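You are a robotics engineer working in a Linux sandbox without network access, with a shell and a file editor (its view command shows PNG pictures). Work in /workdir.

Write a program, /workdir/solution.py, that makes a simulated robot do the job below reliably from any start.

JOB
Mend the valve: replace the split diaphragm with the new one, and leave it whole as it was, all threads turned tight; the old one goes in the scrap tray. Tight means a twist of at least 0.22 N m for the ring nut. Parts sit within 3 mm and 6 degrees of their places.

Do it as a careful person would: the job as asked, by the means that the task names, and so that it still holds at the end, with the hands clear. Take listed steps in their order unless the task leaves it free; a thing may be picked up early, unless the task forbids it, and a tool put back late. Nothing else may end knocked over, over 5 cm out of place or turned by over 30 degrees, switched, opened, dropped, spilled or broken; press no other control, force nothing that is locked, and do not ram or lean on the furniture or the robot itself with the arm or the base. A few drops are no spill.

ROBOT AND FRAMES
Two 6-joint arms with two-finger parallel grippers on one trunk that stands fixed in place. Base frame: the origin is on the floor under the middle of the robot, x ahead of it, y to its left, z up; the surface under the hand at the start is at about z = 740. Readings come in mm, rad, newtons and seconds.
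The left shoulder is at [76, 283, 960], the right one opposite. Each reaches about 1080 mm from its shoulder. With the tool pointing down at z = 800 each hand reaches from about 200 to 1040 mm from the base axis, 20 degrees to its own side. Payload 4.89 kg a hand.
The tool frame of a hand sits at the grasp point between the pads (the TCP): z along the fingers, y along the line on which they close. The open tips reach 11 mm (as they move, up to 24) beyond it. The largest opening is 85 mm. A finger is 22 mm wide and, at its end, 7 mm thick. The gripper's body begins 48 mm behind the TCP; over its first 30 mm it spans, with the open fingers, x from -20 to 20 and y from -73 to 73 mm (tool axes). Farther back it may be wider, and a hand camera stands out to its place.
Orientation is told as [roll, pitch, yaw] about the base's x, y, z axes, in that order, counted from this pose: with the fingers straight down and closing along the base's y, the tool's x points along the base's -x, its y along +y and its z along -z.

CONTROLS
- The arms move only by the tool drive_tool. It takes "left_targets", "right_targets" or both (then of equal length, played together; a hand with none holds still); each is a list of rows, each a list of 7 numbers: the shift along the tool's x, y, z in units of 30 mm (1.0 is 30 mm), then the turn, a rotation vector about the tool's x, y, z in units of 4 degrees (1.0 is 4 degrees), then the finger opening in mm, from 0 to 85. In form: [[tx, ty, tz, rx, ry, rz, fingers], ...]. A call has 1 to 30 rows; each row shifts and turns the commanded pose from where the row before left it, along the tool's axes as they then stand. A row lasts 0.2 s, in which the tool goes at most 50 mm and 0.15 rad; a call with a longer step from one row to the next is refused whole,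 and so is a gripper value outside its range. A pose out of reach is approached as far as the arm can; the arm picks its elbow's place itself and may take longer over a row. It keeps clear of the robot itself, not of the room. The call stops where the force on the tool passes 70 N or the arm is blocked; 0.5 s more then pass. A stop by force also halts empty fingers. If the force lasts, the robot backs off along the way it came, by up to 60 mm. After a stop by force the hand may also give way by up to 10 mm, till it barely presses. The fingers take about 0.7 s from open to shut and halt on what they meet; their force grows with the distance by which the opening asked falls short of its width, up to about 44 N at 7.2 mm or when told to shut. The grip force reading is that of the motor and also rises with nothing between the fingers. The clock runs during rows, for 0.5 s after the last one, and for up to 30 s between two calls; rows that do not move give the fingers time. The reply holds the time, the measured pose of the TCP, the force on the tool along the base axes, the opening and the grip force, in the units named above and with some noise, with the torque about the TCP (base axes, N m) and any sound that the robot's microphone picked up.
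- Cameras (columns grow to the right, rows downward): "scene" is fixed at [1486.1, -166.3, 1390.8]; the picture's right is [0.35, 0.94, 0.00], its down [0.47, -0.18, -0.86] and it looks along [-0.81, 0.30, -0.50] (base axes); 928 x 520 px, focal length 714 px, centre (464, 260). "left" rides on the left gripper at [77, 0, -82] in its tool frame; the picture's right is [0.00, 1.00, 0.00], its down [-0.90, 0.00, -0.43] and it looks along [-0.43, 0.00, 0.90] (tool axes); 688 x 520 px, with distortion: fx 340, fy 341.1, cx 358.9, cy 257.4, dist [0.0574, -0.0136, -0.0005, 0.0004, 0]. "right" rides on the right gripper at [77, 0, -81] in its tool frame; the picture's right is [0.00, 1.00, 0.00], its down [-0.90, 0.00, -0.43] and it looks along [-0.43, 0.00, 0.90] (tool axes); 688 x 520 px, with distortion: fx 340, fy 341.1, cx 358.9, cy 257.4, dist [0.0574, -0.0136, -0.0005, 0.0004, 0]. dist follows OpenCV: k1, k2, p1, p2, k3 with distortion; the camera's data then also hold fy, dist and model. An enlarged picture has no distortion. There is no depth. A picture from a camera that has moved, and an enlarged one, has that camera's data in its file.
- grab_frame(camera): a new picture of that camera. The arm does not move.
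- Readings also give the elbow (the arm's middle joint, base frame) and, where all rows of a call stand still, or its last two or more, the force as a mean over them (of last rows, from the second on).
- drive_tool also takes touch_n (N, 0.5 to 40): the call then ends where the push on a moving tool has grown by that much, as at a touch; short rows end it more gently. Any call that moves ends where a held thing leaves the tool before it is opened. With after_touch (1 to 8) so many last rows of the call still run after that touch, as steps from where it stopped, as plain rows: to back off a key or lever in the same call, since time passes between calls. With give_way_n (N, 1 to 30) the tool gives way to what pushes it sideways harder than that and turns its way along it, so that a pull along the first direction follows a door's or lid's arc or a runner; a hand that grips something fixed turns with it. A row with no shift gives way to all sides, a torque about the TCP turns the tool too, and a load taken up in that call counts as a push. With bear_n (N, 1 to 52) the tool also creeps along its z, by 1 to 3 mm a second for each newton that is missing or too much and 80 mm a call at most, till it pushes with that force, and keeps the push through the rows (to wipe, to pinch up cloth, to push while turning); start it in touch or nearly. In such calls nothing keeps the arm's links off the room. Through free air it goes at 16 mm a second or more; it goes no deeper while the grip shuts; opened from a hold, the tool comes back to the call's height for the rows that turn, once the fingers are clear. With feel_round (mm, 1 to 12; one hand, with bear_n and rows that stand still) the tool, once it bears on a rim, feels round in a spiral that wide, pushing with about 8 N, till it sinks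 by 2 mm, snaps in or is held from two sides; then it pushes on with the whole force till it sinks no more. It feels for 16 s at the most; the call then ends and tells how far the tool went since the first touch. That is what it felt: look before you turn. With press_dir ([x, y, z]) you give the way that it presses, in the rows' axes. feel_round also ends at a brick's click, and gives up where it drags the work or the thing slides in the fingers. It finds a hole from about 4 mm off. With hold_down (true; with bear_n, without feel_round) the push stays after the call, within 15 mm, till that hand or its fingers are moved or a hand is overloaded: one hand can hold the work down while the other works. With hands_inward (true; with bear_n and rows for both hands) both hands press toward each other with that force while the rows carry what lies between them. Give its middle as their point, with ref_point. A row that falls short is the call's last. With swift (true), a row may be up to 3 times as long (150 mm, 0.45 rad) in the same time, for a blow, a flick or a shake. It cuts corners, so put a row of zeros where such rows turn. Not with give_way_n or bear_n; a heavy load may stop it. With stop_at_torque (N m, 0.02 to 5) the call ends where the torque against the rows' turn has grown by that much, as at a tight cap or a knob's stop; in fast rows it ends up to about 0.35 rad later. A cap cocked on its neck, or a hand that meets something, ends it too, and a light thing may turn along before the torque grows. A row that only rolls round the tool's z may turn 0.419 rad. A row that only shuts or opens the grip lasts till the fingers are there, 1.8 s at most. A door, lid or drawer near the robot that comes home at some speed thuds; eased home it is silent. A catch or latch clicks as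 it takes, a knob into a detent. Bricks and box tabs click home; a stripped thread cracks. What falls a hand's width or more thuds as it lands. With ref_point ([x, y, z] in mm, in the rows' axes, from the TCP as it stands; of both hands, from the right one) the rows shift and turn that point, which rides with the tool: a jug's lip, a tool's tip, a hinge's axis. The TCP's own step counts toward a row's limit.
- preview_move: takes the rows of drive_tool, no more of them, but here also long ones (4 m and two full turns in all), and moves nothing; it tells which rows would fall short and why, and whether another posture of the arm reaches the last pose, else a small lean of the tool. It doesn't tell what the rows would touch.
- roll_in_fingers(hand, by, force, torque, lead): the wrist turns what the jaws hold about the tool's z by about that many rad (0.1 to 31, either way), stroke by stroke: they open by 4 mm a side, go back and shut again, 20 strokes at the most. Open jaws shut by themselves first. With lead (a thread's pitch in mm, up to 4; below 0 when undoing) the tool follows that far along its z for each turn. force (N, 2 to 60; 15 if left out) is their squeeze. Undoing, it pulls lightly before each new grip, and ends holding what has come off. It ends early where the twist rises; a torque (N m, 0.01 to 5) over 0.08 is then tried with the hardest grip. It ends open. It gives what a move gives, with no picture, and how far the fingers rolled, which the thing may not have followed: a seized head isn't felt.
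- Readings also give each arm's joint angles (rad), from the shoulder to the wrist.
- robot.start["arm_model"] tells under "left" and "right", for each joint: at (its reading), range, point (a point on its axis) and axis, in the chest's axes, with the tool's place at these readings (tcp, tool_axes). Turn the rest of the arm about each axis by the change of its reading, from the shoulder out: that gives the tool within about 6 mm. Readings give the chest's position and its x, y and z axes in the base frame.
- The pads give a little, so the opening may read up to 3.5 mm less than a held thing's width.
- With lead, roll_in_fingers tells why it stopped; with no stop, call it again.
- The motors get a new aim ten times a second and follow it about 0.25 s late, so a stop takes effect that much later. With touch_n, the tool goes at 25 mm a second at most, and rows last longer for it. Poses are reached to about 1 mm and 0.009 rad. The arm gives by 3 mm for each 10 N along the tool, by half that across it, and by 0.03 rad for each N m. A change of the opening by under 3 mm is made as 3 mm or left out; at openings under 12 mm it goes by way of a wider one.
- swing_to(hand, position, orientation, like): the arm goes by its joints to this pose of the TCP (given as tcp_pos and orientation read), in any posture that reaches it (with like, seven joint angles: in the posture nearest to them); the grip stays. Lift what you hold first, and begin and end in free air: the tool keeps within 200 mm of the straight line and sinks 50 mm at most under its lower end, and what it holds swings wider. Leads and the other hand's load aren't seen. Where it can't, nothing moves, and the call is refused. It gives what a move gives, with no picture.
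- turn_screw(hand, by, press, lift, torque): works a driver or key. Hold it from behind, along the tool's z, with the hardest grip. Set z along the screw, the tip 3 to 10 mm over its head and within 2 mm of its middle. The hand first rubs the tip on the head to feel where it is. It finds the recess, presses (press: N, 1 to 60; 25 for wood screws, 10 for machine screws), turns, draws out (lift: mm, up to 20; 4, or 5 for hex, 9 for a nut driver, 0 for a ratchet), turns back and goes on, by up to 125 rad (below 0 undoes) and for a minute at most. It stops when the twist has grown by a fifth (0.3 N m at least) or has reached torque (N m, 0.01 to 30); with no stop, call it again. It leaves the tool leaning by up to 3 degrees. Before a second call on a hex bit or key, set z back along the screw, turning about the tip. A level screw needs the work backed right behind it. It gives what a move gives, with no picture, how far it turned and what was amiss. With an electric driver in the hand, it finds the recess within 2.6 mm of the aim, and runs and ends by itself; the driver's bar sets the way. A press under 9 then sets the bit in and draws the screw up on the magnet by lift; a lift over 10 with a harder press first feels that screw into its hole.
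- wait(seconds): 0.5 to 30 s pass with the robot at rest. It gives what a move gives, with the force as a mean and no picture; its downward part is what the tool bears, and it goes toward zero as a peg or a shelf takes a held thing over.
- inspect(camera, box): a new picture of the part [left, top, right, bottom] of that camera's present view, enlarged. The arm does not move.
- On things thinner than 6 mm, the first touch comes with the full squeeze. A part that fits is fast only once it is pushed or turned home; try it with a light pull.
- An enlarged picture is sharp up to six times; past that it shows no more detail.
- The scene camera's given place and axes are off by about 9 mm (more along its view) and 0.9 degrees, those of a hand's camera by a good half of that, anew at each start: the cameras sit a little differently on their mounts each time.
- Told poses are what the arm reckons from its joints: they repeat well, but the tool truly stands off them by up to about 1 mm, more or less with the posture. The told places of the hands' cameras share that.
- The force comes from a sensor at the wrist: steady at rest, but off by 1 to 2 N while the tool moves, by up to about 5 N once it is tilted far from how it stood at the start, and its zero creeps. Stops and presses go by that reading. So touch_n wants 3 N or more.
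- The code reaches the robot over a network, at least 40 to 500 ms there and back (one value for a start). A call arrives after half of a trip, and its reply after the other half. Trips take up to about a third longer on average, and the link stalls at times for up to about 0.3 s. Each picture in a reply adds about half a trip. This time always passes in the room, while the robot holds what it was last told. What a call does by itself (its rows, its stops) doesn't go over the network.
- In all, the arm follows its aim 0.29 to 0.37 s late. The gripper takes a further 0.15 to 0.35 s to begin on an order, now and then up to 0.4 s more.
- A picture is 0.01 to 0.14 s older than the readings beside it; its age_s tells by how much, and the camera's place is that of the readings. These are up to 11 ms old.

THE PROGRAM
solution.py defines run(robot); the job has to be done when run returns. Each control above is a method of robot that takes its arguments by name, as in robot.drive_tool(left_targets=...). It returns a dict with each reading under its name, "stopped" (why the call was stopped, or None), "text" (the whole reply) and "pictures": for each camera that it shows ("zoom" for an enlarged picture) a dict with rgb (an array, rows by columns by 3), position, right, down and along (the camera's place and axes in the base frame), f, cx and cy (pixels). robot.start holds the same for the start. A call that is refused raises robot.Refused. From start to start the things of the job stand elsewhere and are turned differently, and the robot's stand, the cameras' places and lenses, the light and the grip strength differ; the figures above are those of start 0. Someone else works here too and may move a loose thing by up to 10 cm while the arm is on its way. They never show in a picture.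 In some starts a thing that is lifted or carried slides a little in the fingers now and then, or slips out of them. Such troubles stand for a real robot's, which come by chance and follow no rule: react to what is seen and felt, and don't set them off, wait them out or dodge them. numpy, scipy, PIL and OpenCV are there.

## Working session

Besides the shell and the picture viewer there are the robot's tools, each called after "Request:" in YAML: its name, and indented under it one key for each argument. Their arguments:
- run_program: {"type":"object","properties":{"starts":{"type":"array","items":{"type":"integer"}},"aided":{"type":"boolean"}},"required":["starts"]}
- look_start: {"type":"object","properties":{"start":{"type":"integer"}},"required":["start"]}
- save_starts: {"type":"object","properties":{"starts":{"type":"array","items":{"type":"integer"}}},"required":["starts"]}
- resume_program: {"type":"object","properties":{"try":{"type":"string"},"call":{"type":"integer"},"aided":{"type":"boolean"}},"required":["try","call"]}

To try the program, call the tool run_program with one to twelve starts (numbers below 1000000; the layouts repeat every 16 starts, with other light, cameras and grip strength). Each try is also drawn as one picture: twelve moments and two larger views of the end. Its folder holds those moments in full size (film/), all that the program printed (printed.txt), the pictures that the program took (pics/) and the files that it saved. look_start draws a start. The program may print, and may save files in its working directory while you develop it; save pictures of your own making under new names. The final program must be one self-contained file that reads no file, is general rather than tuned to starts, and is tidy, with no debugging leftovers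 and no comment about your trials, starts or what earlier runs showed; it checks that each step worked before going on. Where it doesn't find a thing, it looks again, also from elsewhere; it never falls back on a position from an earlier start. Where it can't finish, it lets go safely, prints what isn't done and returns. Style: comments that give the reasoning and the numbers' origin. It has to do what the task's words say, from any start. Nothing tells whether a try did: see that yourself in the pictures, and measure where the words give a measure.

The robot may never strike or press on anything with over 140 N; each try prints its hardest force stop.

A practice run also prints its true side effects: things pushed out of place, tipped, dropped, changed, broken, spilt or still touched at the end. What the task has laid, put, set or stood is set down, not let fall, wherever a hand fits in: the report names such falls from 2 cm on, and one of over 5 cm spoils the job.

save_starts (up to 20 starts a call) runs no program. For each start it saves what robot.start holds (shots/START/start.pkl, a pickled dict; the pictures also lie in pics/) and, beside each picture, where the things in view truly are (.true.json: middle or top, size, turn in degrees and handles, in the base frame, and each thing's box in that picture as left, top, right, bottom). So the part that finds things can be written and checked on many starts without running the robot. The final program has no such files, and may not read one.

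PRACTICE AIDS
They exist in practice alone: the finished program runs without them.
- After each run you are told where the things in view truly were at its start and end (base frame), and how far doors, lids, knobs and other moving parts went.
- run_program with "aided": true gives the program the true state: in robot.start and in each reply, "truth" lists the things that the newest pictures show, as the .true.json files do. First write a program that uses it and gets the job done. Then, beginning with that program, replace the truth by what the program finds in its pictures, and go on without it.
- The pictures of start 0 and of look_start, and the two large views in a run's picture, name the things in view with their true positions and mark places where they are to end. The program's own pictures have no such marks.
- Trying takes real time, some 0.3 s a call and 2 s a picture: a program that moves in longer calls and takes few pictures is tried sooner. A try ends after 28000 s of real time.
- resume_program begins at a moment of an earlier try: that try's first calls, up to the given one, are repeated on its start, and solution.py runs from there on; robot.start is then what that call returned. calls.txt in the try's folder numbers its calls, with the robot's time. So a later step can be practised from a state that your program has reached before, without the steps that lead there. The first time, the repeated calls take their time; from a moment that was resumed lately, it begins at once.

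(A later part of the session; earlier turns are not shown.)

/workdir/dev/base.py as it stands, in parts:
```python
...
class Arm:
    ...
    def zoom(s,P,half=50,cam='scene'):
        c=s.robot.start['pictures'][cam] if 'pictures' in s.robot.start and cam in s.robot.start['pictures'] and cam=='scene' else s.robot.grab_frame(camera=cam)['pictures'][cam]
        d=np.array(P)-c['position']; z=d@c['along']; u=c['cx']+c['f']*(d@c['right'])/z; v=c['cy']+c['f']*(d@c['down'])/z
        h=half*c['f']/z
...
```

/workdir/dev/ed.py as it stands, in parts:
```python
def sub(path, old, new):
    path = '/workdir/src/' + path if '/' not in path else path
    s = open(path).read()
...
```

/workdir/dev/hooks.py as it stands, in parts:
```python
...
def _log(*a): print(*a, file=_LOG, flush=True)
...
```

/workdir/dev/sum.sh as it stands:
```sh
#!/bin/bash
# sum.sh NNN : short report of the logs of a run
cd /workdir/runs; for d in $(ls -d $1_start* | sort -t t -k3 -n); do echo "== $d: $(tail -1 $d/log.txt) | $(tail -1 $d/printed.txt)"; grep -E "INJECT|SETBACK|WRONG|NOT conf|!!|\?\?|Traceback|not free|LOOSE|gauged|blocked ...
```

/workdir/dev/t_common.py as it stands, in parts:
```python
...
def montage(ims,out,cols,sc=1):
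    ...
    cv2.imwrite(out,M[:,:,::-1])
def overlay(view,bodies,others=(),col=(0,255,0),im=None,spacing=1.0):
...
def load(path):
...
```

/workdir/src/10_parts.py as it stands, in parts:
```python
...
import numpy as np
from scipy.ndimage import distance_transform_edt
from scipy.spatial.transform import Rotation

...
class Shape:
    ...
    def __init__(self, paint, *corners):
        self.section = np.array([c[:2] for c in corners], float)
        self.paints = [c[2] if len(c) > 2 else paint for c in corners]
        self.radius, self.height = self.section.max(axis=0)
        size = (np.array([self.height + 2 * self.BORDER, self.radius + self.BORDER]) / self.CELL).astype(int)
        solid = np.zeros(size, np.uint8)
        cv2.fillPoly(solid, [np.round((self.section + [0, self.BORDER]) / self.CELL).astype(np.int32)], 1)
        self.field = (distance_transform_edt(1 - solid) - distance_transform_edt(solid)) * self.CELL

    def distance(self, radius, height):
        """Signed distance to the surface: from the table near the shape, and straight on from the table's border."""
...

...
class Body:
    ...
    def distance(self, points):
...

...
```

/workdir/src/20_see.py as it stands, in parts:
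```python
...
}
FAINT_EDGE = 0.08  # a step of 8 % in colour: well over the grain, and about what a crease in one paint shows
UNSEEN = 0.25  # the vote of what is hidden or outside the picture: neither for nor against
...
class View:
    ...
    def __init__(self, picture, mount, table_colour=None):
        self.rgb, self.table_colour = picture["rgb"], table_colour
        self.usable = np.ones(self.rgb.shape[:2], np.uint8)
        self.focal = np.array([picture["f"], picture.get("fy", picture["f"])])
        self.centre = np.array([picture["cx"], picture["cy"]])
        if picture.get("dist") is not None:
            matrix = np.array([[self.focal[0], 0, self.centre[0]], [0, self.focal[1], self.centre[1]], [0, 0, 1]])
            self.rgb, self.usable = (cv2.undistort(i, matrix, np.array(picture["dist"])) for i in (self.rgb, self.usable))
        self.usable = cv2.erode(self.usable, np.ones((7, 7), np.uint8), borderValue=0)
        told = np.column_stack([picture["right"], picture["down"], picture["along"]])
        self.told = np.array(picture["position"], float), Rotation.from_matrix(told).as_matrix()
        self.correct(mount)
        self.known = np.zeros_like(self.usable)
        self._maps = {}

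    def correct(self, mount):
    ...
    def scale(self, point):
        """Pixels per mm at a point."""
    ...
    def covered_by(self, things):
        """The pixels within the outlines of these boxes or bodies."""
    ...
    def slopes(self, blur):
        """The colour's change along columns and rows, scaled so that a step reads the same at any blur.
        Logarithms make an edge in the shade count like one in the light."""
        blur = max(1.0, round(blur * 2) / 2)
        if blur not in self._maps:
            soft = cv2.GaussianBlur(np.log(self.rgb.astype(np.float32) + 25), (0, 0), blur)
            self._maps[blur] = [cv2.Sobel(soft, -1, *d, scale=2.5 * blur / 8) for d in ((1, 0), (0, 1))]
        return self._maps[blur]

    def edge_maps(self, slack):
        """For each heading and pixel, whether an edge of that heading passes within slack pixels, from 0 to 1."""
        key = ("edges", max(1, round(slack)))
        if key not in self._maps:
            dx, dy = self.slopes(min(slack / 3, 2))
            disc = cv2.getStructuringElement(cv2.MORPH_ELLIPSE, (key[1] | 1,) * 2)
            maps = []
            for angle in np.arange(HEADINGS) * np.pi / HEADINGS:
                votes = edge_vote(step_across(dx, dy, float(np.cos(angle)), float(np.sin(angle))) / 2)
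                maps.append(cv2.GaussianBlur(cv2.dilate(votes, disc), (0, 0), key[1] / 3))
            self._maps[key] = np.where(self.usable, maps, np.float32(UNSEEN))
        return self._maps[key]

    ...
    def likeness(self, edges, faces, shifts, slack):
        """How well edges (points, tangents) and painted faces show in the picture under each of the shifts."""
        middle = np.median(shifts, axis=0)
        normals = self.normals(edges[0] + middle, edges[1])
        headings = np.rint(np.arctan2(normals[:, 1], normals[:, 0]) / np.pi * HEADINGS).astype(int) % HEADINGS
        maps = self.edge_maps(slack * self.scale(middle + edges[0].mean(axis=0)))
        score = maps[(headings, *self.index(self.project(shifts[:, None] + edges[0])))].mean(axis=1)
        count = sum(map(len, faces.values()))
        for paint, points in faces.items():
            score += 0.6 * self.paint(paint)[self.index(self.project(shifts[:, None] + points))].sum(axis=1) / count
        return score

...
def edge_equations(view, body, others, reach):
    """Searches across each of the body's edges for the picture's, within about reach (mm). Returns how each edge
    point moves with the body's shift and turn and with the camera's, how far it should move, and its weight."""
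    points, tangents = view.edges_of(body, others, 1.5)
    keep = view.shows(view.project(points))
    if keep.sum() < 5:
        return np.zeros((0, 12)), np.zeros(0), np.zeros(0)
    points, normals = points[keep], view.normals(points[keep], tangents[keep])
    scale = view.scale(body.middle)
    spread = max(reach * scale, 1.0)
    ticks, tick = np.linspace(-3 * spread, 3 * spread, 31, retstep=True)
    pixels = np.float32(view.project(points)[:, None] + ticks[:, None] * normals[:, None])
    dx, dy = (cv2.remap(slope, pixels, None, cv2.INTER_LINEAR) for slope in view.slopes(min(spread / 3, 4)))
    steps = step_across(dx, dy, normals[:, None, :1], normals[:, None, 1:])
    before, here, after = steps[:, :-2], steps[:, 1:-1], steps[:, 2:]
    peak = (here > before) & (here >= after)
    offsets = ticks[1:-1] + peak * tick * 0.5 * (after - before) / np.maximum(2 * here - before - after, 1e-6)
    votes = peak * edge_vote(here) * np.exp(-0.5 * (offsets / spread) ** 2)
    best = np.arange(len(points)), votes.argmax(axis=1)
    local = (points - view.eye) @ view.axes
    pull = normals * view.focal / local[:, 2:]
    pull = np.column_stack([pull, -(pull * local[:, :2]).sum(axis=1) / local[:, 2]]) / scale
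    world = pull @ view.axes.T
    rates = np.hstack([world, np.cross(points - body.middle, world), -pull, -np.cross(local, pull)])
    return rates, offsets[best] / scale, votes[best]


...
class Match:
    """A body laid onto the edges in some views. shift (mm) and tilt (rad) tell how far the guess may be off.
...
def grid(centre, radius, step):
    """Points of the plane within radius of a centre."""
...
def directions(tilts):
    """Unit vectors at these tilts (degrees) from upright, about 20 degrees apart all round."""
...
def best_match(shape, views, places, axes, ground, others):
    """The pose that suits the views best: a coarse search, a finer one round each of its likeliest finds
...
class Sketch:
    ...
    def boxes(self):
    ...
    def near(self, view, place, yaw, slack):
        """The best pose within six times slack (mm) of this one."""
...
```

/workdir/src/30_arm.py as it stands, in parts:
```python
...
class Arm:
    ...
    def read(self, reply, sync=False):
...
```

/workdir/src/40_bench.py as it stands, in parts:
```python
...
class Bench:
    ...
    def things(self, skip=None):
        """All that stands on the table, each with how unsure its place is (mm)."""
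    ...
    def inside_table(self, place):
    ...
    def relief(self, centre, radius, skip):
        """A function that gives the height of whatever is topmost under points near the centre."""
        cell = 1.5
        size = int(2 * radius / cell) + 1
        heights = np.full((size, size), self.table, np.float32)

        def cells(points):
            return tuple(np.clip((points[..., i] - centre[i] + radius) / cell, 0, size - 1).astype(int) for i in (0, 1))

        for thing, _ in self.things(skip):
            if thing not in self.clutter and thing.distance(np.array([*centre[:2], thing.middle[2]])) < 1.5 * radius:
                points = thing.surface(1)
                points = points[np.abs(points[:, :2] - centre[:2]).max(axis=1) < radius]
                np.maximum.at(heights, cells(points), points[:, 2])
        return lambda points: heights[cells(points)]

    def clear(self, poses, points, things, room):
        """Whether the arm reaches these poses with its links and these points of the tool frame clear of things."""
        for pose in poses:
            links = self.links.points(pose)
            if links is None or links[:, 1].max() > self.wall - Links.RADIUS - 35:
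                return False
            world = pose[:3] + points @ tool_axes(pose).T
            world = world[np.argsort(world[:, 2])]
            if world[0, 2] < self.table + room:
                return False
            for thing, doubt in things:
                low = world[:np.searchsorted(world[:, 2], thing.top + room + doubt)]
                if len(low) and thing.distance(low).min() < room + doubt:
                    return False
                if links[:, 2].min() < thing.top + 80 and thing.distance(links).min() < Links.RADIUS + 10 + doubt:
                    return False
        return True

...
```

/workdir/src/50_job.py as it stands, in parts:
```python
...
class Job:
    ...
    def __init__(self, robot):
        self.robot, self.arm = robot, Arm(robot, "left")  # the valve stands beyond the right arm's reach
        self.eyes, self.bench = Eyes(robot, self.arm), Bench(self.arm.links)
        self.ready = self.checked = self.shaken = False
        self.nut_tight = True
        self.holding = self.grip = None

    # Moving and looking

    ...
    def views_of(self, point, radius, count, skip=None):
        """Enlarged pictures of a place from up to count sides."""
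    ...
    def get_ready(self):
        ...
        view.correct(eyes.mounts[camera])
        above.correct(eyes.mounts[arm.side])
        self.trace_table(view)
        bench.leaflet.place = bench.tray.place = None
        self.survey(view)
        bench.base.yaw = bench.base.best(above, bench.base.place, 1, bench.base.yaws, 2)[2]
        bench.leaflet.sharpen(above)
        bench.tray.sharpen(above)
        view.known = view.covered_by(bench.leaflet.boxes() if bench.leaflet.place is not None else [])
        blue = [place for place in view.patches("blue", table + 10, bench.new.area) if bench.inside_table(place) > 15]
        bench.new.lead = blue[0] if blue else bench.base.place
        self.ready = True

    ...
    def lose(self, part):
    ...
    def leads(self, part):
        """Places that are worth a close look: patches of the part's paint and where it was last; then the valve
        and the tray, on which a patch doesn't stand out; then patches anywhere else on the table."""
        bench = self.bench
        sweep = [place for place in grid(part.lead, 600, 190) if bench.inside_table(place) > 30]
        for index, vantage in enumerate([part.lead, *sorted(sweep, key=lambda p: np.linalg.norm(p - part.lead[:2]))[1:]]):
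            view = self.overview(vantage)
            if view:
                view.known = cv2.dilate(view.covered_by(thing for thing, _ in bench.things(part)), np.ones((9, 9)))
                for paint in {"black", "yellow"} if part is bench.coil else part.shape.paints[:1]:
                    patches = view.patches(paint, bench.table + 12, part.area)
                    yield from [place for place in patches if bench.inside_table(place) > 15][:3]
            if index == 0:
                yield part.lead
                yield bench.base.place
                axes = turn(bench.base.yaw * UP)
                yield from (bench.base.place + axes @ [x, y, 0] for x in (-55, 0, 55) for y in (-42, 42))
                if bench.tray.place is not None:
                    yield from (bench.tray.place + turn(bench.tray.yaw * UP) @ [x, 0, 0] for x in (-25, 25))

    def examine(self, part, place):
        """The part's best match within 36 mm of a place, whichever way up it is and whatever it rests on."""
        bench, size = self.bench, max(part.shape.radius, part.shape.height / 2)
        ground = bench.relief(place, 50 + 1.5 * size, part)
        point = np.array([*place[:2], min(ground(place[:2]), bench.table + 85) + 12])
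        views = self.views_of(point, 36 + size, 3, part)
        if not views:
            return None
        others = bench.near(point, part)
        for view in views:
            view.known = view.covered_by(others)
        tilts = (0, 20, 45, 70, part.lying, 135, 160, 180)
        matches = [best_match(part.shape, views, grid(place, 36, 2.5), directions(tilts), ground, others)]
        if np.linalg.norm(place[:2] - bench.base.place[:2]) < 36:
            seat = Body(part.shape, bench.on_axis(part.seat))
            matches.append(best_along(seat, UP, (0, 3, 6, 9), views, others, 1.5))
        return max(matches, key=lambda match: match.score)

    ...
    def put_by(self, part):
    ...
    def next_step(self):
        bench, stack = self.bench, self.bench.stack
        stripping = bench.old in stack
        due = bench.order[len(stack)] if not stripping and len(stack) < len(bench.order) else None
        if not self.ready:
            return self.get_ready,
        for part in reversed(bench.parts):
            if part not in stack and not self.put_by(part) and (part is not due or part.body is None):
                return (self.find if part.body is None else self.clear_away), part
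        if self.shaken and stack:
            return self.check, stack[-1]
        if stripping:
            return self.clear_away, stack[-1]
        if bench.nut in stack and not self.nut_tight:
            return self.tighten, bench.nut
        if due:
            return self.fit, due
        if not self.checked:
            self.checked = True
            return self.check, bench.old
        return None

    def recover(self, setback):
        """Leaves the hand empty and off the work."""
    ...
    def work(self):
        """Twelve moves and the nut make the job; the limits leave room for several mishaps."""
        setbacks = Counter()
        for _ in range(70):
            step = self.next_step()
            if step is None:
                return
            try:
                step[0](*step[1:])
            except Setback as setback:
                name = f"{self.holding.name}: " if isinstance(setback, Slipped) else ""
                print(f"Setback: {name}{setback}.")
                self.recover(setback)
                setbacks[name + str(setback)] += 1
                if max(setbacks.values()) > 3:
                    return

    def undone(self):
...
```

```bash
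cd /workdir; free -m; nproc; dmesg 2>/dev/null | tail -5; ls -la --time-style=full-iso runs/018*/ | grep -E "runs|log.txt|solution|printed"; ps aux --sort=-rss | head -5 | cut -c1-200
```

```text
               total        used        free      shared  buff/cache   available
Mem:            3984         339        3688          13         160        3644
Swap:              0           0           0
2
runs/018_start1/:
-rw-r--r--  1 agent agent   289 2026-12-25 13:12:03.778800075 +0000 log.txt
-rw-r--r--  1 agent agent     0 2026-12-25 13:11:20.466824382 +0000 printed.txt
-rw-r--r--  1 agent agent 92084 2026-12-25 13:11:20.074890062 +0000 solution.py
runs/018_start10/:
-rw-r--r--  1 agent agent   11872 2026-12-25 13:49:06.662893833 +0000 log.txt
-rw-r--r--  1 agent agent     394 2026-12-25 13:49:06.662893833 +0000 printed.txt
-rw-r--r--  1 agent agent   92084 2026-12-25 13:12:19.377978848 +0000 solution.py
runs/018_start12/:
-rw-r--r--  1 agent agent    16 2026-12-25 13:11:57.682799818 +0000 log.txt
-rw-r--r--  1 agent agent     0 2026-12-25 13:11:55.181317072 +0000 printed.txt
-rw-r--r--  1 agent agent 92084 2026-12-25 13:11:54.808907585 +0000 solution.py
runs/018_start14/:
-rw-r--r--  1 agent agent    16 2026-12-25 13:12:28.386801113 +0000 log.txt
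-rw-r--r--  1 agent agent     0 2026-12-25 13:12:25.980290961 +0000 printed.txt
-rw-r--r--  1 agent agent 92084 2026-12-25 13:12:25.604201582 +0000 solution.py
runs/018_start15/:
-rw-r--r--  1 agent agent   13710 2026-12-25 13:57:31.562915129 +0000 log.txt
-rw-r--r--  1 agent agent     790 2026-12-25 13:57:31.562915129 +0000 printed.txt
-rw-r--r--  1 agent agent   92084 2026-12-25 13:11:52.457781334 +0000 solution.py
runs/018_start18/:
-rw-r--r--  1 agent agent   11761 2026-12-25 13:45:33.770884853 +0000 log.txt
-rw-r--r--  1 agent agent     628 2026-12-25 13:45:33.770884853 +0000 printed.txt
-rw-r--r--  1 agent agent   92084 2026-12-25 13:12:18.661357846 +0000 solution.py
runs/018_start20/:
-rw-r--r--  1 agent agent   378 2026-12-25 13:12:08.358800268 +0000 log.txt
-rw-r--r--  1 agent agent     0 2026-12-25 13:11:20.939539440 +0000 printed.txt
-rw-r--r--  1 agent agent 92084 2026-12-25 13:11:20.590497150 +0000 solution.py
runs/018_start29/:
-rw-r--r--  1 agent agent    16 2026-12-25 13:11:57.334799803 +0000 log.txt
-rw-r--r--  1 agent agent     0 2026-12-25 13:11:55.379777994 +0000 printed.txt
-rw-r--r--  1 agent agent 92084 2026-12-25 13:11:55.034857007 +0000 solution.py
runs/018_start3/:
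-rw-r--r--  1 agent agent   290 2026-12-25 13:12:04.374800100 +0000 log.txt
-rw-r--r--  1 agent agent     0 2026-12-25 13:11:20.053975297 +0000 printed.txt
-rw-r--r--  1 agent agent 92084 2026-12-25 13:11:19.617926875 +0000 solution.py
runs/018_start5/:
-rw-r--r--  1 agent agent   11047 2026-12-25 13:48:08.546891382 +0000 log.txt
-rw-r--r--  1 agent agent     357 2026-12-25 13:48:08.546891382 +0000 printed.txt
-rw-r--r--  1 agent agent   92084 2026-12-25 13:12:20.619341706 +0000 solution.py
runs/018_start6/:
-rw-r--r--  1 agent agent   289 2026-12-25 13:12:05.202800135 +0000 log.txt
-rw-r--r--  1 agent agent     0 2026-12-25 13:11:19.519549154 +0000 printed.txt
-rw-r--r--  1 agent agent 92084 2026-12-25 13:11:19.146344497 +0000 solution.py
runs/018_start9/:
-rw-r--r--  1 agent agent      16 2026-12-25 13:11:54.214799672 +0000 log.txt
-rw-r--r--  1 agent agent       0 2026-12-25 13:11:51.918799575 +0000 printed.txt
-rw-r--r--  1 agent agent   92084 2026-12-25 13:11:51.570713629 +0000 solution.py
USER       PID %CPU %MEM    VSZ   RSS TTY      STAT START   TIME COMMAND
root         1  0.4  0.3  65524 13404 ?        S<Ll 10:07   1:08 /process_api --firecracker-init --addr 0.0.0.0:2024 --max-ws-buffer-size 32768 --block-local-connections --log-vsock-port 5002 --contro
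agent     3817  0.0  0.1   7112  4240 ?        R    13:59   0:00 ps aux --sort=-rss
agent     3819  0.0  0.0   7696  3356 ?        S    13:59   0:00 cut -c1-200
```

```bash
cd /workdir; dev/sum.sh 018 200 2>&1 | grep -v "slipped out"
```

```text
== 018_start1: #20 t=47 cpu=5 find new diaphragm | 
== 018_start3: #20 t=47 cpu=5 find new diaphragm | 
== 018_start5: end 622 calls, cpu 157.799662661 | The valve is mended.
   #50 INJECT cap
   #84 INJECT cap
   #143 INJECT coil
   #176 INJECT coil
   #237 INJECT ring nut
   #303 INJECT guide tube
   #336 INJECT guide tube
   #427 spot [643.3 103.9 744.2] not free
== 018_start6: #20 t=50 cpu=5 find new diaphragm | 
== 018_start9: #1 t=3 cpu=0 g  | 
== 018_start10: end 657 calls, cpu 156.190074336 | The valve is mended.
    ?? #21 leaflet off by 23: [961.2 243.6 740.6] y9 truth [924.0, 341.0, 873.0] y12.0
   #98 INJECT ring nut
   #129 INJECT ring nut
   #246 INJECT split diaphragm
   #265 NOT confirmed split diaphragm None truth [901, 130, 809] t27 n=2 [t9 s0.37 c0.75 sc24 | t170 s0.14 c0.54 sc-41]
   #289 INJECT split diaphragm
   #348 INJECT new diaphragm
   #381 INJECT new diaphragm
   #443 INJECT plunger
== 018_start12: #1 t=3 cpu=0 g  | 
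== 018_start14: #1 t=4 cpu=0 g  | 
== 018_start15: end 801 calls, cpu 453.990684477 | Not done: the new diaphragm isn't on the valve; the plunger isn't on the valve; the guide tube isn't on the valve; the ring nut isn't on the valve; the coil isn't on the valve; the cap isn't on the valve; the split diaphragm isn't in the scrap tray; the ring nut isn't tight.
   #74 INJECT coil
   #179 INJECT ring nut
   #238 INJECT guide tube
   #269 INJECT guide tube
   #376 INJECT plunger
   #411 INJECT split diaphragm
    !! #412 new diaphragm moved [741.0, 90.0, 754.0] y-31.0 -> [746.0, 78.0, 754.0] y-29.0 t0
   #511 SETBACK the split diaphragm is nowhere to be seen at [303.6 519.1 990.5]  astray=False
   #607 SETBACK the split diaphragm is nowhere to be seen at [304.5 518.6 989.2]  astray=False
   #703 SETBACK the split diaphragm is nowhere to be seen at [304.1 519.2 989. ]  astray=False
   #799 SETBACK the split diaphragm is nowhere to be seen at [304.6 519.4 990.5]  astray=False
== 018_start18: end 626 calls, cpu 168.295910249 | Not done: the guide tube isn't on the valve; the ring nut isn't on the valve; the coil isn't on the valve; the cap isn't on the valve; the ring nut isn't tight.
   #97 INJECT ring nut
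   #130 INJECT ring nut
   #189 INJECT guide tube
   #254 INJECT guide tube
   #355 spot [691.7  68.4 743.9] not free
   #408 INJECT new diaphragm
   #438 INJECT new diaphragm
   #503 INJECT plunger
== 018_start20:     ?? #21 leaflet off by 13: [840.9 342.1 740.3] y13 truth [808.0, 430.0, 873.0] y13.0 | 
    ?? #21 leaflet off by 13: [840.9 342.1 740.3] y13 truth [808.0, 430.0, 873.0] y13.0
== 018_start29: #1 t=3 cpu=0 g  | 
```

```bash
cd /workdir
python - <<'E'
import resource,glob,time
rss=lambda: resource.getrusage(resource.RUSAGE_SELF).ru_maxrss//1024
import numpy; print('np',rss()); import cv2; print('cv',rss(), cv2.getNumThreads()); import scipy.ndimage; print('nd',rss()); import scipy.spatial.transform; print('sp',rss())
exec(open('/workdir/dev/t_common.py').read()); print('src',rss())
from PIL import Image
from collections import Counter
print(Counter(Image.open(f).size for f in glob.glob('runs/018_start5/pics/*zoom.png')).most_common(8))
f=sorted(glob.glob('runs/018_start5/examine*.pkl'))[0]
d=load(f); print('load',rss(),[v.rgb.shape for v in d['views']],[v.scale(d['place']) for v in d['views']])
b,part,place,views=d['bench'],d['part'],d['place'],d['views']
ground=b.relief(place,80,part); print('relief',rss())
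t=time.time(); m=best_match(part.shape,views,grid(place,36,2.5),directions((0, 20, 45, 70, part.lying, 135, 160, 180)),ground,[]); print('match',rss(),time.time()-t)
for v in views: print({k:(sum(x.nbytes for x in a) if isinstance(a,list) else a.nbytes)>>20 for k,a in v._maps.items()})
E
sed -n '/#411 INJECT/,/#511/p' runs/018_start15/log.txt | cut -c1-200; ls runs/018_start15/*.pkl
```

```text
np 27
cv 42 2
nd 74
sp 78
src 97
[((688, 516), 121)]
load 101 [(516, 688, 3), (516, 688, 3), (516, 688, 3)] [np.float64(7.981417431636116), np.float64(8.014224074636065), np.float64(8.060810597874625)]
relief 108
match 395 4.607379198074341
{2.0: 8, ('edges', 14): 10, 'tint': 4, 'black': 1, 'yellow': 1, ('edges', 6): 10, 1.5: 8, ('edges', 5): 10, 3.0: 8, 2.5: 8, 1.0: 8, 3.5: 8}
{2.0: 8, ('edges', 14): 10, 'tint': 4, 'black': 1, 'yellow': 1, ('edges', 6): 10, 1.5: 8, ('edges', 5): 10, 3.0: 8, 1.0: 8, 3.5: 8, 2.5: 8}
{2.0: 8, ('edges', 14): 10, 'tint': 4, 'black': 1, 'yellow': 1, ('edges', 6): 10, 1.5: 8, ('edges', 5): 10, 3.0: 8, 1.0: 8, 3.5: 8, 2.5: 8}
   #411 INJECT split diaphragm
    !! #412 new diaphragm moved [741.0, 90.0, 754.0] y-31.0 -> [746.0, 78.0, 754.0] y-29.0 t0
   #413 SETBACK it slipped out of the fingers at [764.3 139.4 861.1]  astray=False
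#415 t=1331 cpu=203 find split diaphragm
   #426 examine [764.3 139.4 861.1] [739.8 109.3 760.2] t58 sup=0.24 col=0.44 sc=-25  truth [736, 103, 760] t36 n=3
   #432 examine [850.1 178.8 740.2] [849.9 178.7 808.8] t1 sup=0.34 col=0.03 sc=7  truth [736, 103, 760] t36 n=3
   #438 examine [795.1 136.8 740.2] [801.1 174.6 782. ] t115 sup=0.23 col=0.03 sc=-9  truth [736, 103, 760] t36 n=3
   #444 examine [795.1 220.8 740.2] [796.9 182.4 784. ] t126 sup=0.22 col=0.03 sc=-10  truth [736, 103, 760] t36 n=3
   #450 examine [850.1 136.8 740.2] [847.4 175.9 798.8] t129 sup=0.33 col=0.05 sc=2  truth [736, 103, 760] t36 n=3
   #456 examine [850.1 220.8 740.2] [854.2 184.7 802.3] t129 sup=0.29 col=0.02 sc=-0  truth [736, 103, 760] t36 n=3
   #462 examine [905.1 136.8 740.2] [881.9 169.8 805.1] t67 sup=0.13 col=0.02 sc=-15  truth [736, 103, 760] t36 n=3
   #468 examine [905.1 220.8 740.2] [905.8 184.4 792.5] t62 sup=0.19 col=0.01 sc=-14  truth [736, 103, 760] t36 n=3
   #474 examine [599.9  43.2 740.2] [572.2  42.2 767.7] t124 sup=0.22 col=0.00 sc=-12  truth [736, 103, 760] t36 n=3
   #480 examine [617.   90.2 740.2] [625.   97.  766.3] t124 sup=0.23 col=0.00 sc=-9  truth [736, 103, 760] t36 n=3
   #491 examine [736.2 109.6 752.2] [732.9 105.1 763.9] t44 sup=0.28 col=0.47 sc=-7  truth [736, 103, 760] t36 n=3
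   #511 SETBACK the split diaphragm is nowhere to be seen at [303.6 519.1 990.5]  astray=False
runs/018_start15/examine_155.pkl
runs/018_start15/examine_194.pkl
runs/018_start15/examine_253.pkl
runs/018_start15/examine_284.pkl
runs/018_start15/examine_31.pkl
runs/018_start15/examine_319.pkl
runs/018_start15/examine_353.pkl
runs/018_start15/examine_391.pkl
runs/018_start15/examine_491.pkl
runs/018_start15/examine_587.pkl
runs/018_start15/examine_683.pkl
runs/018_start15/examine_779.pkl
runs/018_start15/setback_511.pkl
runs/018_start15/setback_607.pkl
runs/018_start15/setback_703.pkl
runs/018_start15/setback_799.pkl
```

```bash
cd /workdir; cat > dev/t_ex.py <<'E'
exec(open('/workdir/dev/t_common.py').read())
ims=[]
for f in sys.argv[1:]:
    d=load(f); b,part,views=d['bench'],d['part'],d['views']
    for v in views:
        im=v.rgb.copy(); im[v.usable==0]//=2
        ims.append(overlay(v,[p.body for p in b.parts if p.body is not None and p is not part and np.linalg.norm(p.body.middle-v.eye)<260],im=im))
    ims+= [np.zeros_like(ims[0])]*(3-len(views))
montage(ims,'my/ex.png',3,0.75)
E
python dev/t_ex.py runs/018_start15/examine_491.pkl runs/018_start10/confirm_265.pkl
```

```text
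(no output)
```

View /workdir/my/ex.png

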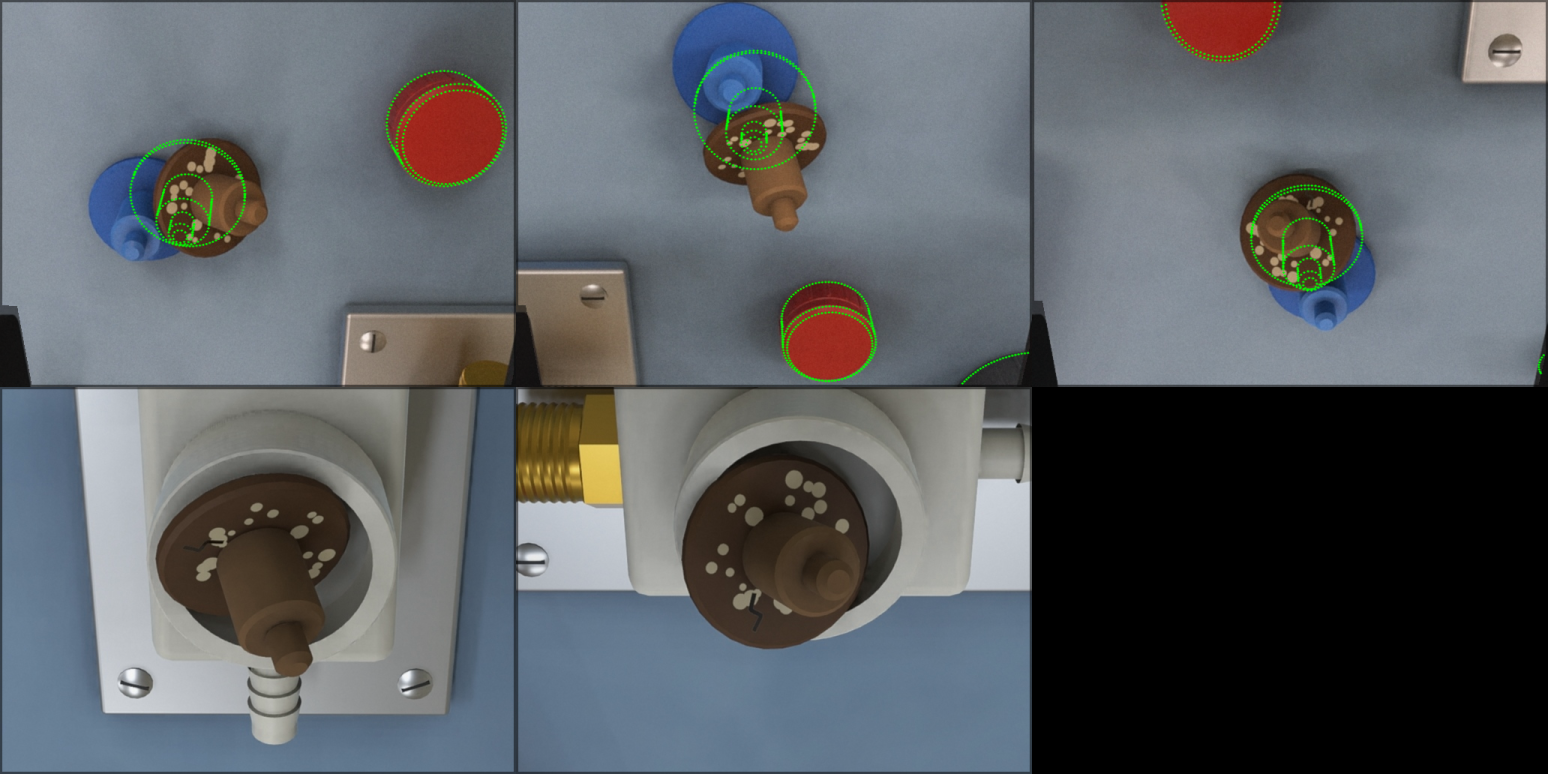

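```bash
cd /workdir; cat > /tmp/e3.py <<'E'
exec(open('/workdir/dev/ed.py').read())
sub('10_parts.py','''        self.field = (distance_transform_edt(1 - solid) - distance_transform_edt(solid)) * self.CELL
''','''        outside, inside = (cv2.distanceTransform(mask, cv2.DIST_L2, cv2.DIST_MASK_PRECISE) for mask in (1 - solid, solid))
        self.field = (outside - inside) * self.CELL
''')
sub('10_parts.py','from scipy.ndimage import distance_transform_edt\n','')
sub('20_see.py','''        """The colour's change along columns and rows, scaled so that a step reads the same at any blur.
        Logarithms make an edge in the shade count like one in the light."""
        blur = max(1.0, round(blur * 2) / 2)
        if blur not in self._maps:
            soft = cv2.GaussianBlur(np.log(self.rgb.astype(np.float32) + 25), (0, 0), blur)
            self._maps[blur] = [cv2.Sobel(soft, -1, *d, scale=2.5 * blur / 8) for d in ((1, 0), (0, 1))]
        return self._maps[blur]
''','''        """The colour's change along columns and rows, in thousandths and scaled so that a step reads the same at
        any blur. Logarithms make an edge in the shade count like one in the light."""
        blur = min((1, 1.6, 2.4, 3.6), key=lambda level: abs(level - blur))
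        if blur not in self._maps:
            soft = cv2.GaussianBlur(np.log(self.rgb.astype(np.float32) + 25), (0, 0), blur)
            self._maps[blur] = [np.int16(cv2.Sobel(soft, -1, *d, scale=2500 * blur / 8)) for d in ((1, 0), (0, 1))]
        return self._maps[blur]
''')
sub('20_see.py','''whether an edge of that heading passes within slack pixels, from 0 to 1."""''','''whether an edge of that heading passes within slack pixels, in per cent."""''')
sub('20_see.py','''                maps.append(cv2.GaussianBlur(cv2.dilate(votes, disc), (0, 0), key[1] / 3))
            self._maps[key] = np.where(self.usable, maps, np.float32(UNSEEN))
''','''                votes = cv2.GaussianBlur(cv2.dilate(votes, disc), (0, 0), key[1] / 3)
                maps.append(np.uint8(100 * np.where(self.usable, votes, np.float32(UNSEEN)) + 0.5))
            self._maps[key] = np.array(maps)
''')
sub('20_see.py','''            dx, dy = self.slopes(min(slack / 3, 2))
''','''            dx, dy = map(np.float32, self.slopes(min(slack / 3, 1.6)))
''')
sub('20_see.py','''edges[0])))].mean(axis=1)''','''edges[0])))].mean(axis=1) / 100''')
sub('20_see.py','''FAINT_EDGE = 0.08  # a step of 8 % in colour:''','''FAINT_EDGE = 80  # a step of 8 % in colour:''')
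sub('20_see.py','''(cv2.remap(slope, pixels, None, cv2.INTER_LINEAR) for slope in view.slopes(min(spread / 3, 4)))''','''(cv2.remap(slope, pixels, None, cv2.INTER_LINEAR) for slope in view.slopes(spread / 3))''')
sub('20_see.py','''        self.known = np.zeros_like(self.usable)
        self._maps = {}
''','''        self.expect([])

    def expect(self, things):
        """Marks where things show that aren't looked for."""
        self.known, self._maps = cv2.dilate(self.covered_by(things), np.ones((5, 5))), {}
''')
sub('50_job.py','''        view.known = view.covered_by(bench.leaflet.boxes() if bench.leaflet.place is not None else [])
''','''        view.expect(thing for thing, _ in bench.things())
''')
sub('50_job.py','''                view.known = cv2.dilate(view.covered_by(thing for thing, _ in bench.things(part)), np.ones((9, 9)))
''','''                view.expect(thing for thing, _ in bench.things(part))
''')
sub('50_job.py','''        ground = bench.relief(place, 50 + 1.5 * size, part)
        point = np.array([*place[:2], min(ground(place[:2]), bench.table + 85) + 12])
        views = self.views_of(point, 36 + size, 3, part)
        if not views:
            return None
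        others = bench.near(point, part)
        for view in views:
            view.known = view.covered_by(others)
''','''        point = np.array([*place[:2], min(bench.relief(place, 5, part)(place[:2]), bench.table + 85) + 12])
        views = self.views_of(point, 36 + size, 3, part)
        if not views:
            return None
        for other in bench.parts:  # in falling, it may have knocked a neighbour aside
            if other not in bench.stack and other.body is not None and np.linalg.norm(other.body.middle - point) < 45:
                if not Match(other.body, views, bench.near(point, other), (1, 1, 1), 0.03).good:
                    self.lose(other)
        ground, others = bench.relief(place, 50 + 1.5 * size, part), bench.near(point, part)
        for view in views:
            view.expect(others)
''')
sub('40_bench.py','''thing.distance(np.array([*centre[:2], thing.middle[2]])) < 1.5 * radius:''','''thing.distance(np.array([*centre[:2], thing.middle[2]])) < 20 + 1.5 * radius:''')
sub('40_bench.py','''            if world[0, 2] < self.table + room:
''','''            if world[0, 2] < self.table + room or world[:, 1].max() > self.wall - 50:
''')
sub('50_job.py','''if bench.inside_table(place) > 30]''','''if bench.inside_table(place) > 110]''')
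sub('50_job.py','''        for part in reversed(bench.parts):
            if part not in stack and not self.put_by(part) and (part is not due or part.body is None):
                return (self.find if part.body is None else self.clear_away), part
''','''        # A part that is hard to find may lie under another lost one, so they take turns.
        lost = [part for part in bench.parts if part.body is None]
        if lost:
            return self.find, min(lost, key=lambda part: self.setbacks[f"the {part.name} is nowhere to be seen"])
        astray = [part for part in bench.parts if part not in stack and part is not due and not self.put_by(part)]
        if astray:
            return self.clear_away, max(astray, key=lambda part: part.body.middle[2])
''')
sub('50_job.py','''        self.holding = self.grip = None
''','''        self.holding = self.grip = None
        self.setbacks = Counter()
''')
sub('50_job.py','''        """Twelve moves and the nut make the job; the limits leave room for several mishaps."""
        setbacks = Counter()
        for _ in range(70):
            step = self.next_step()
            if step is None:
                return
            try:
                step[0](*step[1:])
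            except Setback as setback:
                name = f"{self.holding.name}: " if isinstance(setback, Slipped) else ""
                print(f"Setback: {name}{setback}.")
                self.recover(setback)
                setbacks[name + str(setback)] += 1
                if max(setbacks.values()) > 3:
                    return
''','''        """Twelve moves and the nut make the job; the limits leave room for several mishaps."""
        for _ in range(90):
            step = self.next_step()
            if step is None:
                return
            try:
                step[0](*step[1:])
            except Setback as setback:
                slipped = isinstance(setback, Slipped)
                what = f"the {self.holding.name} slipped out of the fingers" if slipped else str(setback)
                print(f"Setback: {what}.")
                self.recover(setback)
                self.setbacks[what] += 1
                if self.setbacks[what] > (6 if slipped else 3):
                    return
''')
E
python /tmp/e3.py
cat >> dev/hooks.py <<'E'
    import resource; _log('end', _N[0], 'calls, cpu', round(_tm.process_time()), 'rss', resource.getrusage(resource.RUSAGE_SELF).ru_maxrss // 1024)
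E
cat > dev/t_exall.py <<'E'
# re-run the part search on all examine dumps
exec(open('/workdir/dev/t_common.py').read())
import resource,time
NM={'coil': 'solenoid coil', 'cap': 'retaining cap'}
for f in sys.argv[1:]:
    d=load(f); b,part,place,views=d['bench'],d['part'],d['place'],d['views']
    if not views: continue
    t0=time.time(); size=max(part.shape.radius,part.shape.height/2)
    point = np.array([*place[:2], min(b.relief(place, 5, part)(place[:2]), b.table + 85) + 12]); lost=[]
    for other in b.parts:
        if other not in b.stack and other.body is not None and np.linalg.norm(other.body.middle - point) < 45:
            m=Match(other.body, views, b.near(point, other), (1, 1, 1), 0.03); lost.append((other.name,round(m.support,2)))
            if not m.good: other.body=None
    ground, others = b.relief(place, 50 + 1.5 * size, part), b.near(point, part)
    for v in views: v.expect(others)
    m=best_match(part.shape,views,grid(place,36,2.5),directions((0, 20, 45, 70, part.lying, 135, 160, 180)),ground,others)
    t=d['state']['truth'][NM.get(part.name,part.name)]
    e=np.linalg.norm(m.body.middle-t['centre']); dt=abs(np.degrees(m.body.tilt)-t['tilt'])
    if part.name=='coil': dt=min(dt,abs(180-np.degrees(m.body.tilt)-t['tilt']))
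    print(f[5:],part.name,f"err {e:.1f} tilt {np.degrees(m.body.tilt):.0f}/{t['tilt']} sup {m.support:.2f} col {m.colour:.2f} {time.time()-t0:.1f}s",lost,'BAD' if e>4.5 or dt>10 else '', flush=True)
print('rss',resource.getrusage(resource.RUSAGE_SELF).ru_maxrss//1024)
E
python dev/t_exall.py runs/018_start1[05]/examine*.pkl > /tmp/a.txt & python dev/t_exall.py runs/018_start{5,18}/examine*.pkl > /tmp/b.txt; wait; cat /tmp/a.txt /tmp/b.txt
```

```text
018_start10/examine_113.pkl ring nut err 39.6 tilt 83/0 sup 0.26 col 0.18 7.1s [] BAD
018_start10/examine_150.pkl ring nut err 0.2 tilt 61/61 sup 0.78 col 0.55 6.6s [] 
018_start10/examine_271.pkl split diaphragm err 1.0 tilt 28/27 sup 0.70 col 0.41 4.9s [] 
018_start10/examine_304.pkl split diaphragm err 1.0 tilt 0/0 sup 0.72 col 0.73 4.6s [] 
018_start10/examine_31.pkl new diaphragm err 1.3 tilt 0/0 sup 0.74 col 0.88 4.0s [] 
018_start10/examine_363.pkl new diaphragm err 0.8 tilt 0/0 sup 0.74 col 0.88 3.9s [] 
018_start10/examine_396.pkl new diaphragm err 1.2 tilt 0/0 sup 0.72 col 0.89 3.9s [] 
018_start10/examine_458.pkl plunger err 2.8 tilt 90/90 sup 0.40 col 0.61 3.4s [] 
018_start15/examine_155.pkl coil err 1.1 tilt 0/180 sup 0.75 col 0.79 4.4s [] 
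018_start15/examine_194.pkl ring nut err 38.0 tilt 85/0 sup 0.20 col 0.13 5.1s [] BAD
018_start15/examine_253.pkl guide tube err 26.4 tilt 109/0 sup 0.17 col 0.21 5.5s [] BAD
018_start15/examine_284.pkl guide tube err 1.1 tilt 104/103 sup 0.66 col 0.81 4.7s [] 
018_start15/examine_31.pkl new diaphragm err 1.2 tilt 0/0 sup 0.73 col 0.89 3.6s [] 
018_start15/examine_319.pkl guide tube err 1.2 tilt 104/103 sup 0.64 col 0.82 4.7s [] 
018_start15/examine_353.pkl guide tube err 1.2 tilt 0/0 sup 0.69 col 0.70 4.5s [] 
018_start15/examine_391.pkl plunger err 0.8 tilt 1/0 sup 0.57 col 0.85 3.1s [] 
018_start15/examine_491.pkl split diaphragm err 0.9 tilt 36/36 sup 0.70 col 0.75 4.1s [('new diaphragm', np.float64(0.16))] 
018_start15/examine_587.pkl split diaphragm err 0.9 tilt 36/36 sup 0.73 col 0.75 4.2s [('new diaphragm', np.float64(0.17))] 
018_start15/examine_683.pkl split diaphragm err 1.0 tilt 36/36 sup 0.74 col 0.75 4.1s [('new diaphragm', np.float64(0.17))] 
018_start15/examine_779.pkl split diaphragm err 0.9 tilt 36/36 sup 0.71 col 0.75 4.1s [('new diaphragm', np.float64(0.16))] 
rss 253
018_start5/examine_158.pkl coil err 35.4 tilt 94/0 sup 0.13 col 0.08 7.3s [] BAD
018_start5/examine_190.pkl coil err 35.8 tilt 94/0 sup 0.14 col 0.07 7.1s [] BAD
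018_start5/examine_258.pkl ring nut err 39.6 tilt 82/0 sup 0.25 col 0.13 5.8s [] BAD
018_start5/examine_31.pkl new diaphragm err 1.4 tilt 0/0 sup 0.74 col 0.87 4.1s [] 
018_start5/examine_318.pkl guide tube err 20.0 tilt 52/0 sup 0.14 col 0.25 5.9s [] BAD
018_start5/examine_351.pkl guide tube err 21.4 tilt 58/0 sup 0.15 col 0.24 5.5s [] BAD
018_start5/examine_65.pkl cap err 1.0 tilt 169/168 sup 0.80 col 0.79 3.7s [('new diaphragm', np.float64(0.58))] 
018_start5/examine_99.pkl cap err 1.3 tilt 90/90 sup 0.74 col 0.89 3.6s [] 
018_start18/examine_112.pkl ring nut err 38.1 tilt 84/0 sup 0.20 col 0.19 5.7s [] BAD
018_start18/examine_144.pkl ring nut err 39.1 tilt 82/0 sup 0.24 col 0.17 5.3s [] BAD
018_start18/examine_204.pkl guide tube err 20.2 tilt 57/0 sup 0.17 col 0.26 5.6s [] BAD
018_start18/examine_237.pkl guide tube err 1.2 tilt 103/103 sup 0.70 col 0.83 4.6s [] 
018_start18/examine_269.pkl guide tube err 1.2 tilt 104/103 sup 0.70 col 0.84 4.7s [] 
018_start18/examine_307.pkl guide tube err 1.3 tilt 0/0 sup 0.72 col 0.74 4.6s [] 
018_start18/examine_31.pkl new diaphragm err 1.2 tilt 0/0 sup 0.77 col 0.87 4.9s [] 
018_start18/examine_423.pkl new diaphragm err 1.6 tilt 0/0 sup 0.77 col 0.89 3.6s [] 
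018_start18/examine_453.pkl new diaphragm err 1.6 tilt 0/0 sup 0.75 col 0.89 3.6s [] 
018_start18/examine_518.pkl plunger err 1.6 tilt 89/90 sup 0.51 col 0.69 3.6s [] 
018_start18/examine_558.pkl plunger err 1.1 tilt 90/90 sup 0.56 col 0.69 3.0s [] 
rss 265
```

Request:
save_starts:
  starts: [1000,1001,1002,1003,1004,1005,1006,1007,1008,1009,1010,1011,1012,1013,1014,1015,1016,1017,1018,1019]

```text
shots/1000: start.pkl, pics/000_scene.true.json, pics/000_right.true.json, pics/000_left.true.json
shots/1001: start.pkl, pics/000_scene.true.json, pics/000_right.true.json, pics/000_left.true.json
shots/1002: start.pkl, pics/000_scene.true.json, pics/000_right.true.json, pics/000_left.true.json
shots/1003: start.pkl, pics/000_scene.true.json, pics/000_right.true.json, pics/000_left.true.json
shots/1004: start.pkl, pics/000_scene.true.json, pics/000_right.true.json, pics/000_left.true.json
shots/1005: start.pkl, pics/000_scene.true.json, pics/000_right.true.json, pics/000_left.true.json
shots/1006: start.pkl, pics/000_scene.true.json, pics/000_right.true.json, pics/000_left.true.json
shots/1007: start.pkl, pics/000_scene.true.json, pics/000_right.true.json, pics/000_left.true.json
shots/1008: start.pkl, pics/000_scene.true.json, pics/000_right.true.json, pics/000_left.true.json
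shots/1009: start.pkl, pics/000_scene.true.json, pics/000_right.true.json, pics/000_left.true.json
shots/1010: start.pkl, pics/000_scene.true.json, pics/000_right.true.json, pics/000_left.true.json
shots/1011: start.pkl, pics/000_scene.true.json, pics/000_right.true.json, pics/000_left.true.json
shots/1012: start.pkl, pics/000_scene.true.json, pics/000_right.true.json, pics/000_left.true.json
shots/1013: start.pkl, pics/000_scene.true.json, pics/000_right.true.json, pics/000_left.true.json
shots/1014: start.pkl, pics/000_scene.true.json, pics/000_right.true.json, pics/000_left.true.json
shots/1015: start.pkl, pics/000_scene.true.json, pics/000_right.true.json, pics/000_left.true.json
shots/1016: start.pkl, pics/000_scene.true.json, pics/000_right.true.json, pics/000_left.true.json
shots/1017: start.pkl, pics/000_scene.true.json, pics/000_right.true.json, pics/000_left.true.json
shots/1018: start.pkl, pics/000_scene.true.json, pics/000_right.true.json, pics/000_left.true.json
shots/1019: start.pkl, pics/000_scene.true.json, pics/000_right.true.json, pics/000_left.true.json
```

Request:
save_starts:
  starts: [1020,1021,1022,1023,1024,1025,1026,1027,1028,1029,1030,1031,1032,1033,1034,1035,1036,1037,1038,1039]

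```text
shots/1020: start.pkl, pics/000_scene.true.json, pics/000_right.true.json, pics/000_left.true.json
shots/1021: start.pkl, pics/000_scene.true.json, pics/000_right.true.json, pics/000_left.true.json
shots/1022: start.pkl, pics/000_scene.true.json, pics/000_right.true.json, pics/000_left.true.json
shots/1023: start.pkl, pics/000_scene.true.json, pics/000_right.true.json, pics/000_left.true.json
shots/1024: start.pkl, pics/000_scene.true.json, pics/000_right.true.json, pics/000_left.true.json
shots/1025: start.pkl, pics/000_scene.true.json, pics/000_right.true.json, pics/000_left.true.json
shots/1026: start.pkl, pics/000_scene.true.json, pics/000_right.true.json, pics/000_left.true.json
shots/1027: start.pkl, pics/000_scene.true.json, pics/000_right.true.json, pics/000_left.true.json
shots/1028: start.pkl, pics/000_scene.true.json, pics/000_right.true.json, pics/000_left.true.json
shots/1029: start.pkl, pics/000_scene.true.json, pics/000_right.true.json, pics/000_left.true.json
shots/1030: start.pkl, pics/000_scene.true.json, pics/000_right.true.json, pics/000_left.true.json
shots/1031: start.pkl, pics/000_scene.true.json, pics/000_right.true.json, pics/000_left.true.json
shots/1032: start.pkl, pics/000_scene.true.json, pics/000_right.true.json, pics/000_left.true.json
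shots/1033: start.pkl, pics/000_scene.true.json, pics/000_right.true.json, pics/000_left.true.json
shots/1034: start.pkl, pics/000_scene.true.json, pics/000_right.true.json, pics/000_left.true.json
shots/1035: start.pkl, pics/000_scene.true.json, pics/000_right.true.json, pics/000_left.true.json
shots/1036: start.pkl, pics/000_scene.true.json, pics/000_right.true.json, pics/000_left.true.json
shots/1037: start.pkl, pics/000_scene.true.json, pics/000_right.true.json, pics/000_left.true.json
shots/1038: start.pkl, pics/000_scene.true.json, pics/000_right.true.json, pics/000_left.true.json
shots/1039: start.pkl, pics/000_scene.true.json, pics/000_right.true.json, pics/000_left.true.json
```

Request:
save_starts:
  starts: [1040,1041,1042,1043,1044,1045,1046,1047,1048,1049,1050,1051,1052,1053,1054,1055,1056,1057,1058,1059]

```text
shots/1040: start.pkl, pics/000_scene.true.json, pics/000_right.true.json, pics/000_left.true.json
shots/1041: start.pkl, pics/000_scene.true.json, pics/000_right.true.json, pics/000_left.true.json
shots/1042: start.pkl, pics/000_scene.true.json, pics/000_right.true.json, pics/000_left.true.json
shots/1043: start.pkl, pics/000_scene.true.json, pics/000_right.true.json, pics/000_left.true.json
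shots/1044: start.pkl, pics/000_scene.true.json, pics/000_right.true.json, pics/000_left.true.json
shots/1045: start.pkl, pics/000_scene.true.json, pics/000_right.true.json, pics/000_left.true.json
shots/1046: start.pkl, pics/000_scene.true.json, pics/000_right.true.json, pics/000_left.true.json
shots/1047: start.pkl, pics/000_scene.true.json, pics/000_right.true.json, pics/000_left.true.json
shots/1048: start.pkl, pics/000_scene.true.json, pics/000_right.true.json, pics/000_left.true.json
shots/1049: start.pkl, pics/000_scene.true.json, pics/000_right.true.json, pics/000_left.true.json
shots/1050: start.pkl, pics/000_scene.true.json, pics/000_right.true.json, pics/000_left.true.json
shots/1051: start.pkl, pics/000_scene.true.json, pics/000_right.true.json, pics/000_left.true.json
shots/1052: start.pkl, pics/000_scene.true.json, pics/000_right.true.json, pics/000_left.true.json
shots/1053: start.pkl, pics/000_scene.true.json, pics/000_right.true.json, pics/000_left.true.json
shots/1054: start.pkl, pics/000_scene.true.json, pics/000_right.true.json, pics/000_left.true.json
shots/1055: start.pkl, pics/000_scene.true.json, pics/000_right.true.json, pics/000_left.true.json
shots/1056: start.pkl, pics/000_scene.true.json, pics/000_right.true.json, pics/000_left.true.json
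shots/1057: start.pkl, pics/000_scene.true.json, pics/000_right.true.json, pics/000_left.true.json
shots/1058: start.pkl, pics/000_scene.true.json, pics/000_right.true.json, pics/000_left.true.json
shots/1059: start.pkl, pics/000_scene.true.json, pics/000_right.true.json, pics/000_left.true.json
```

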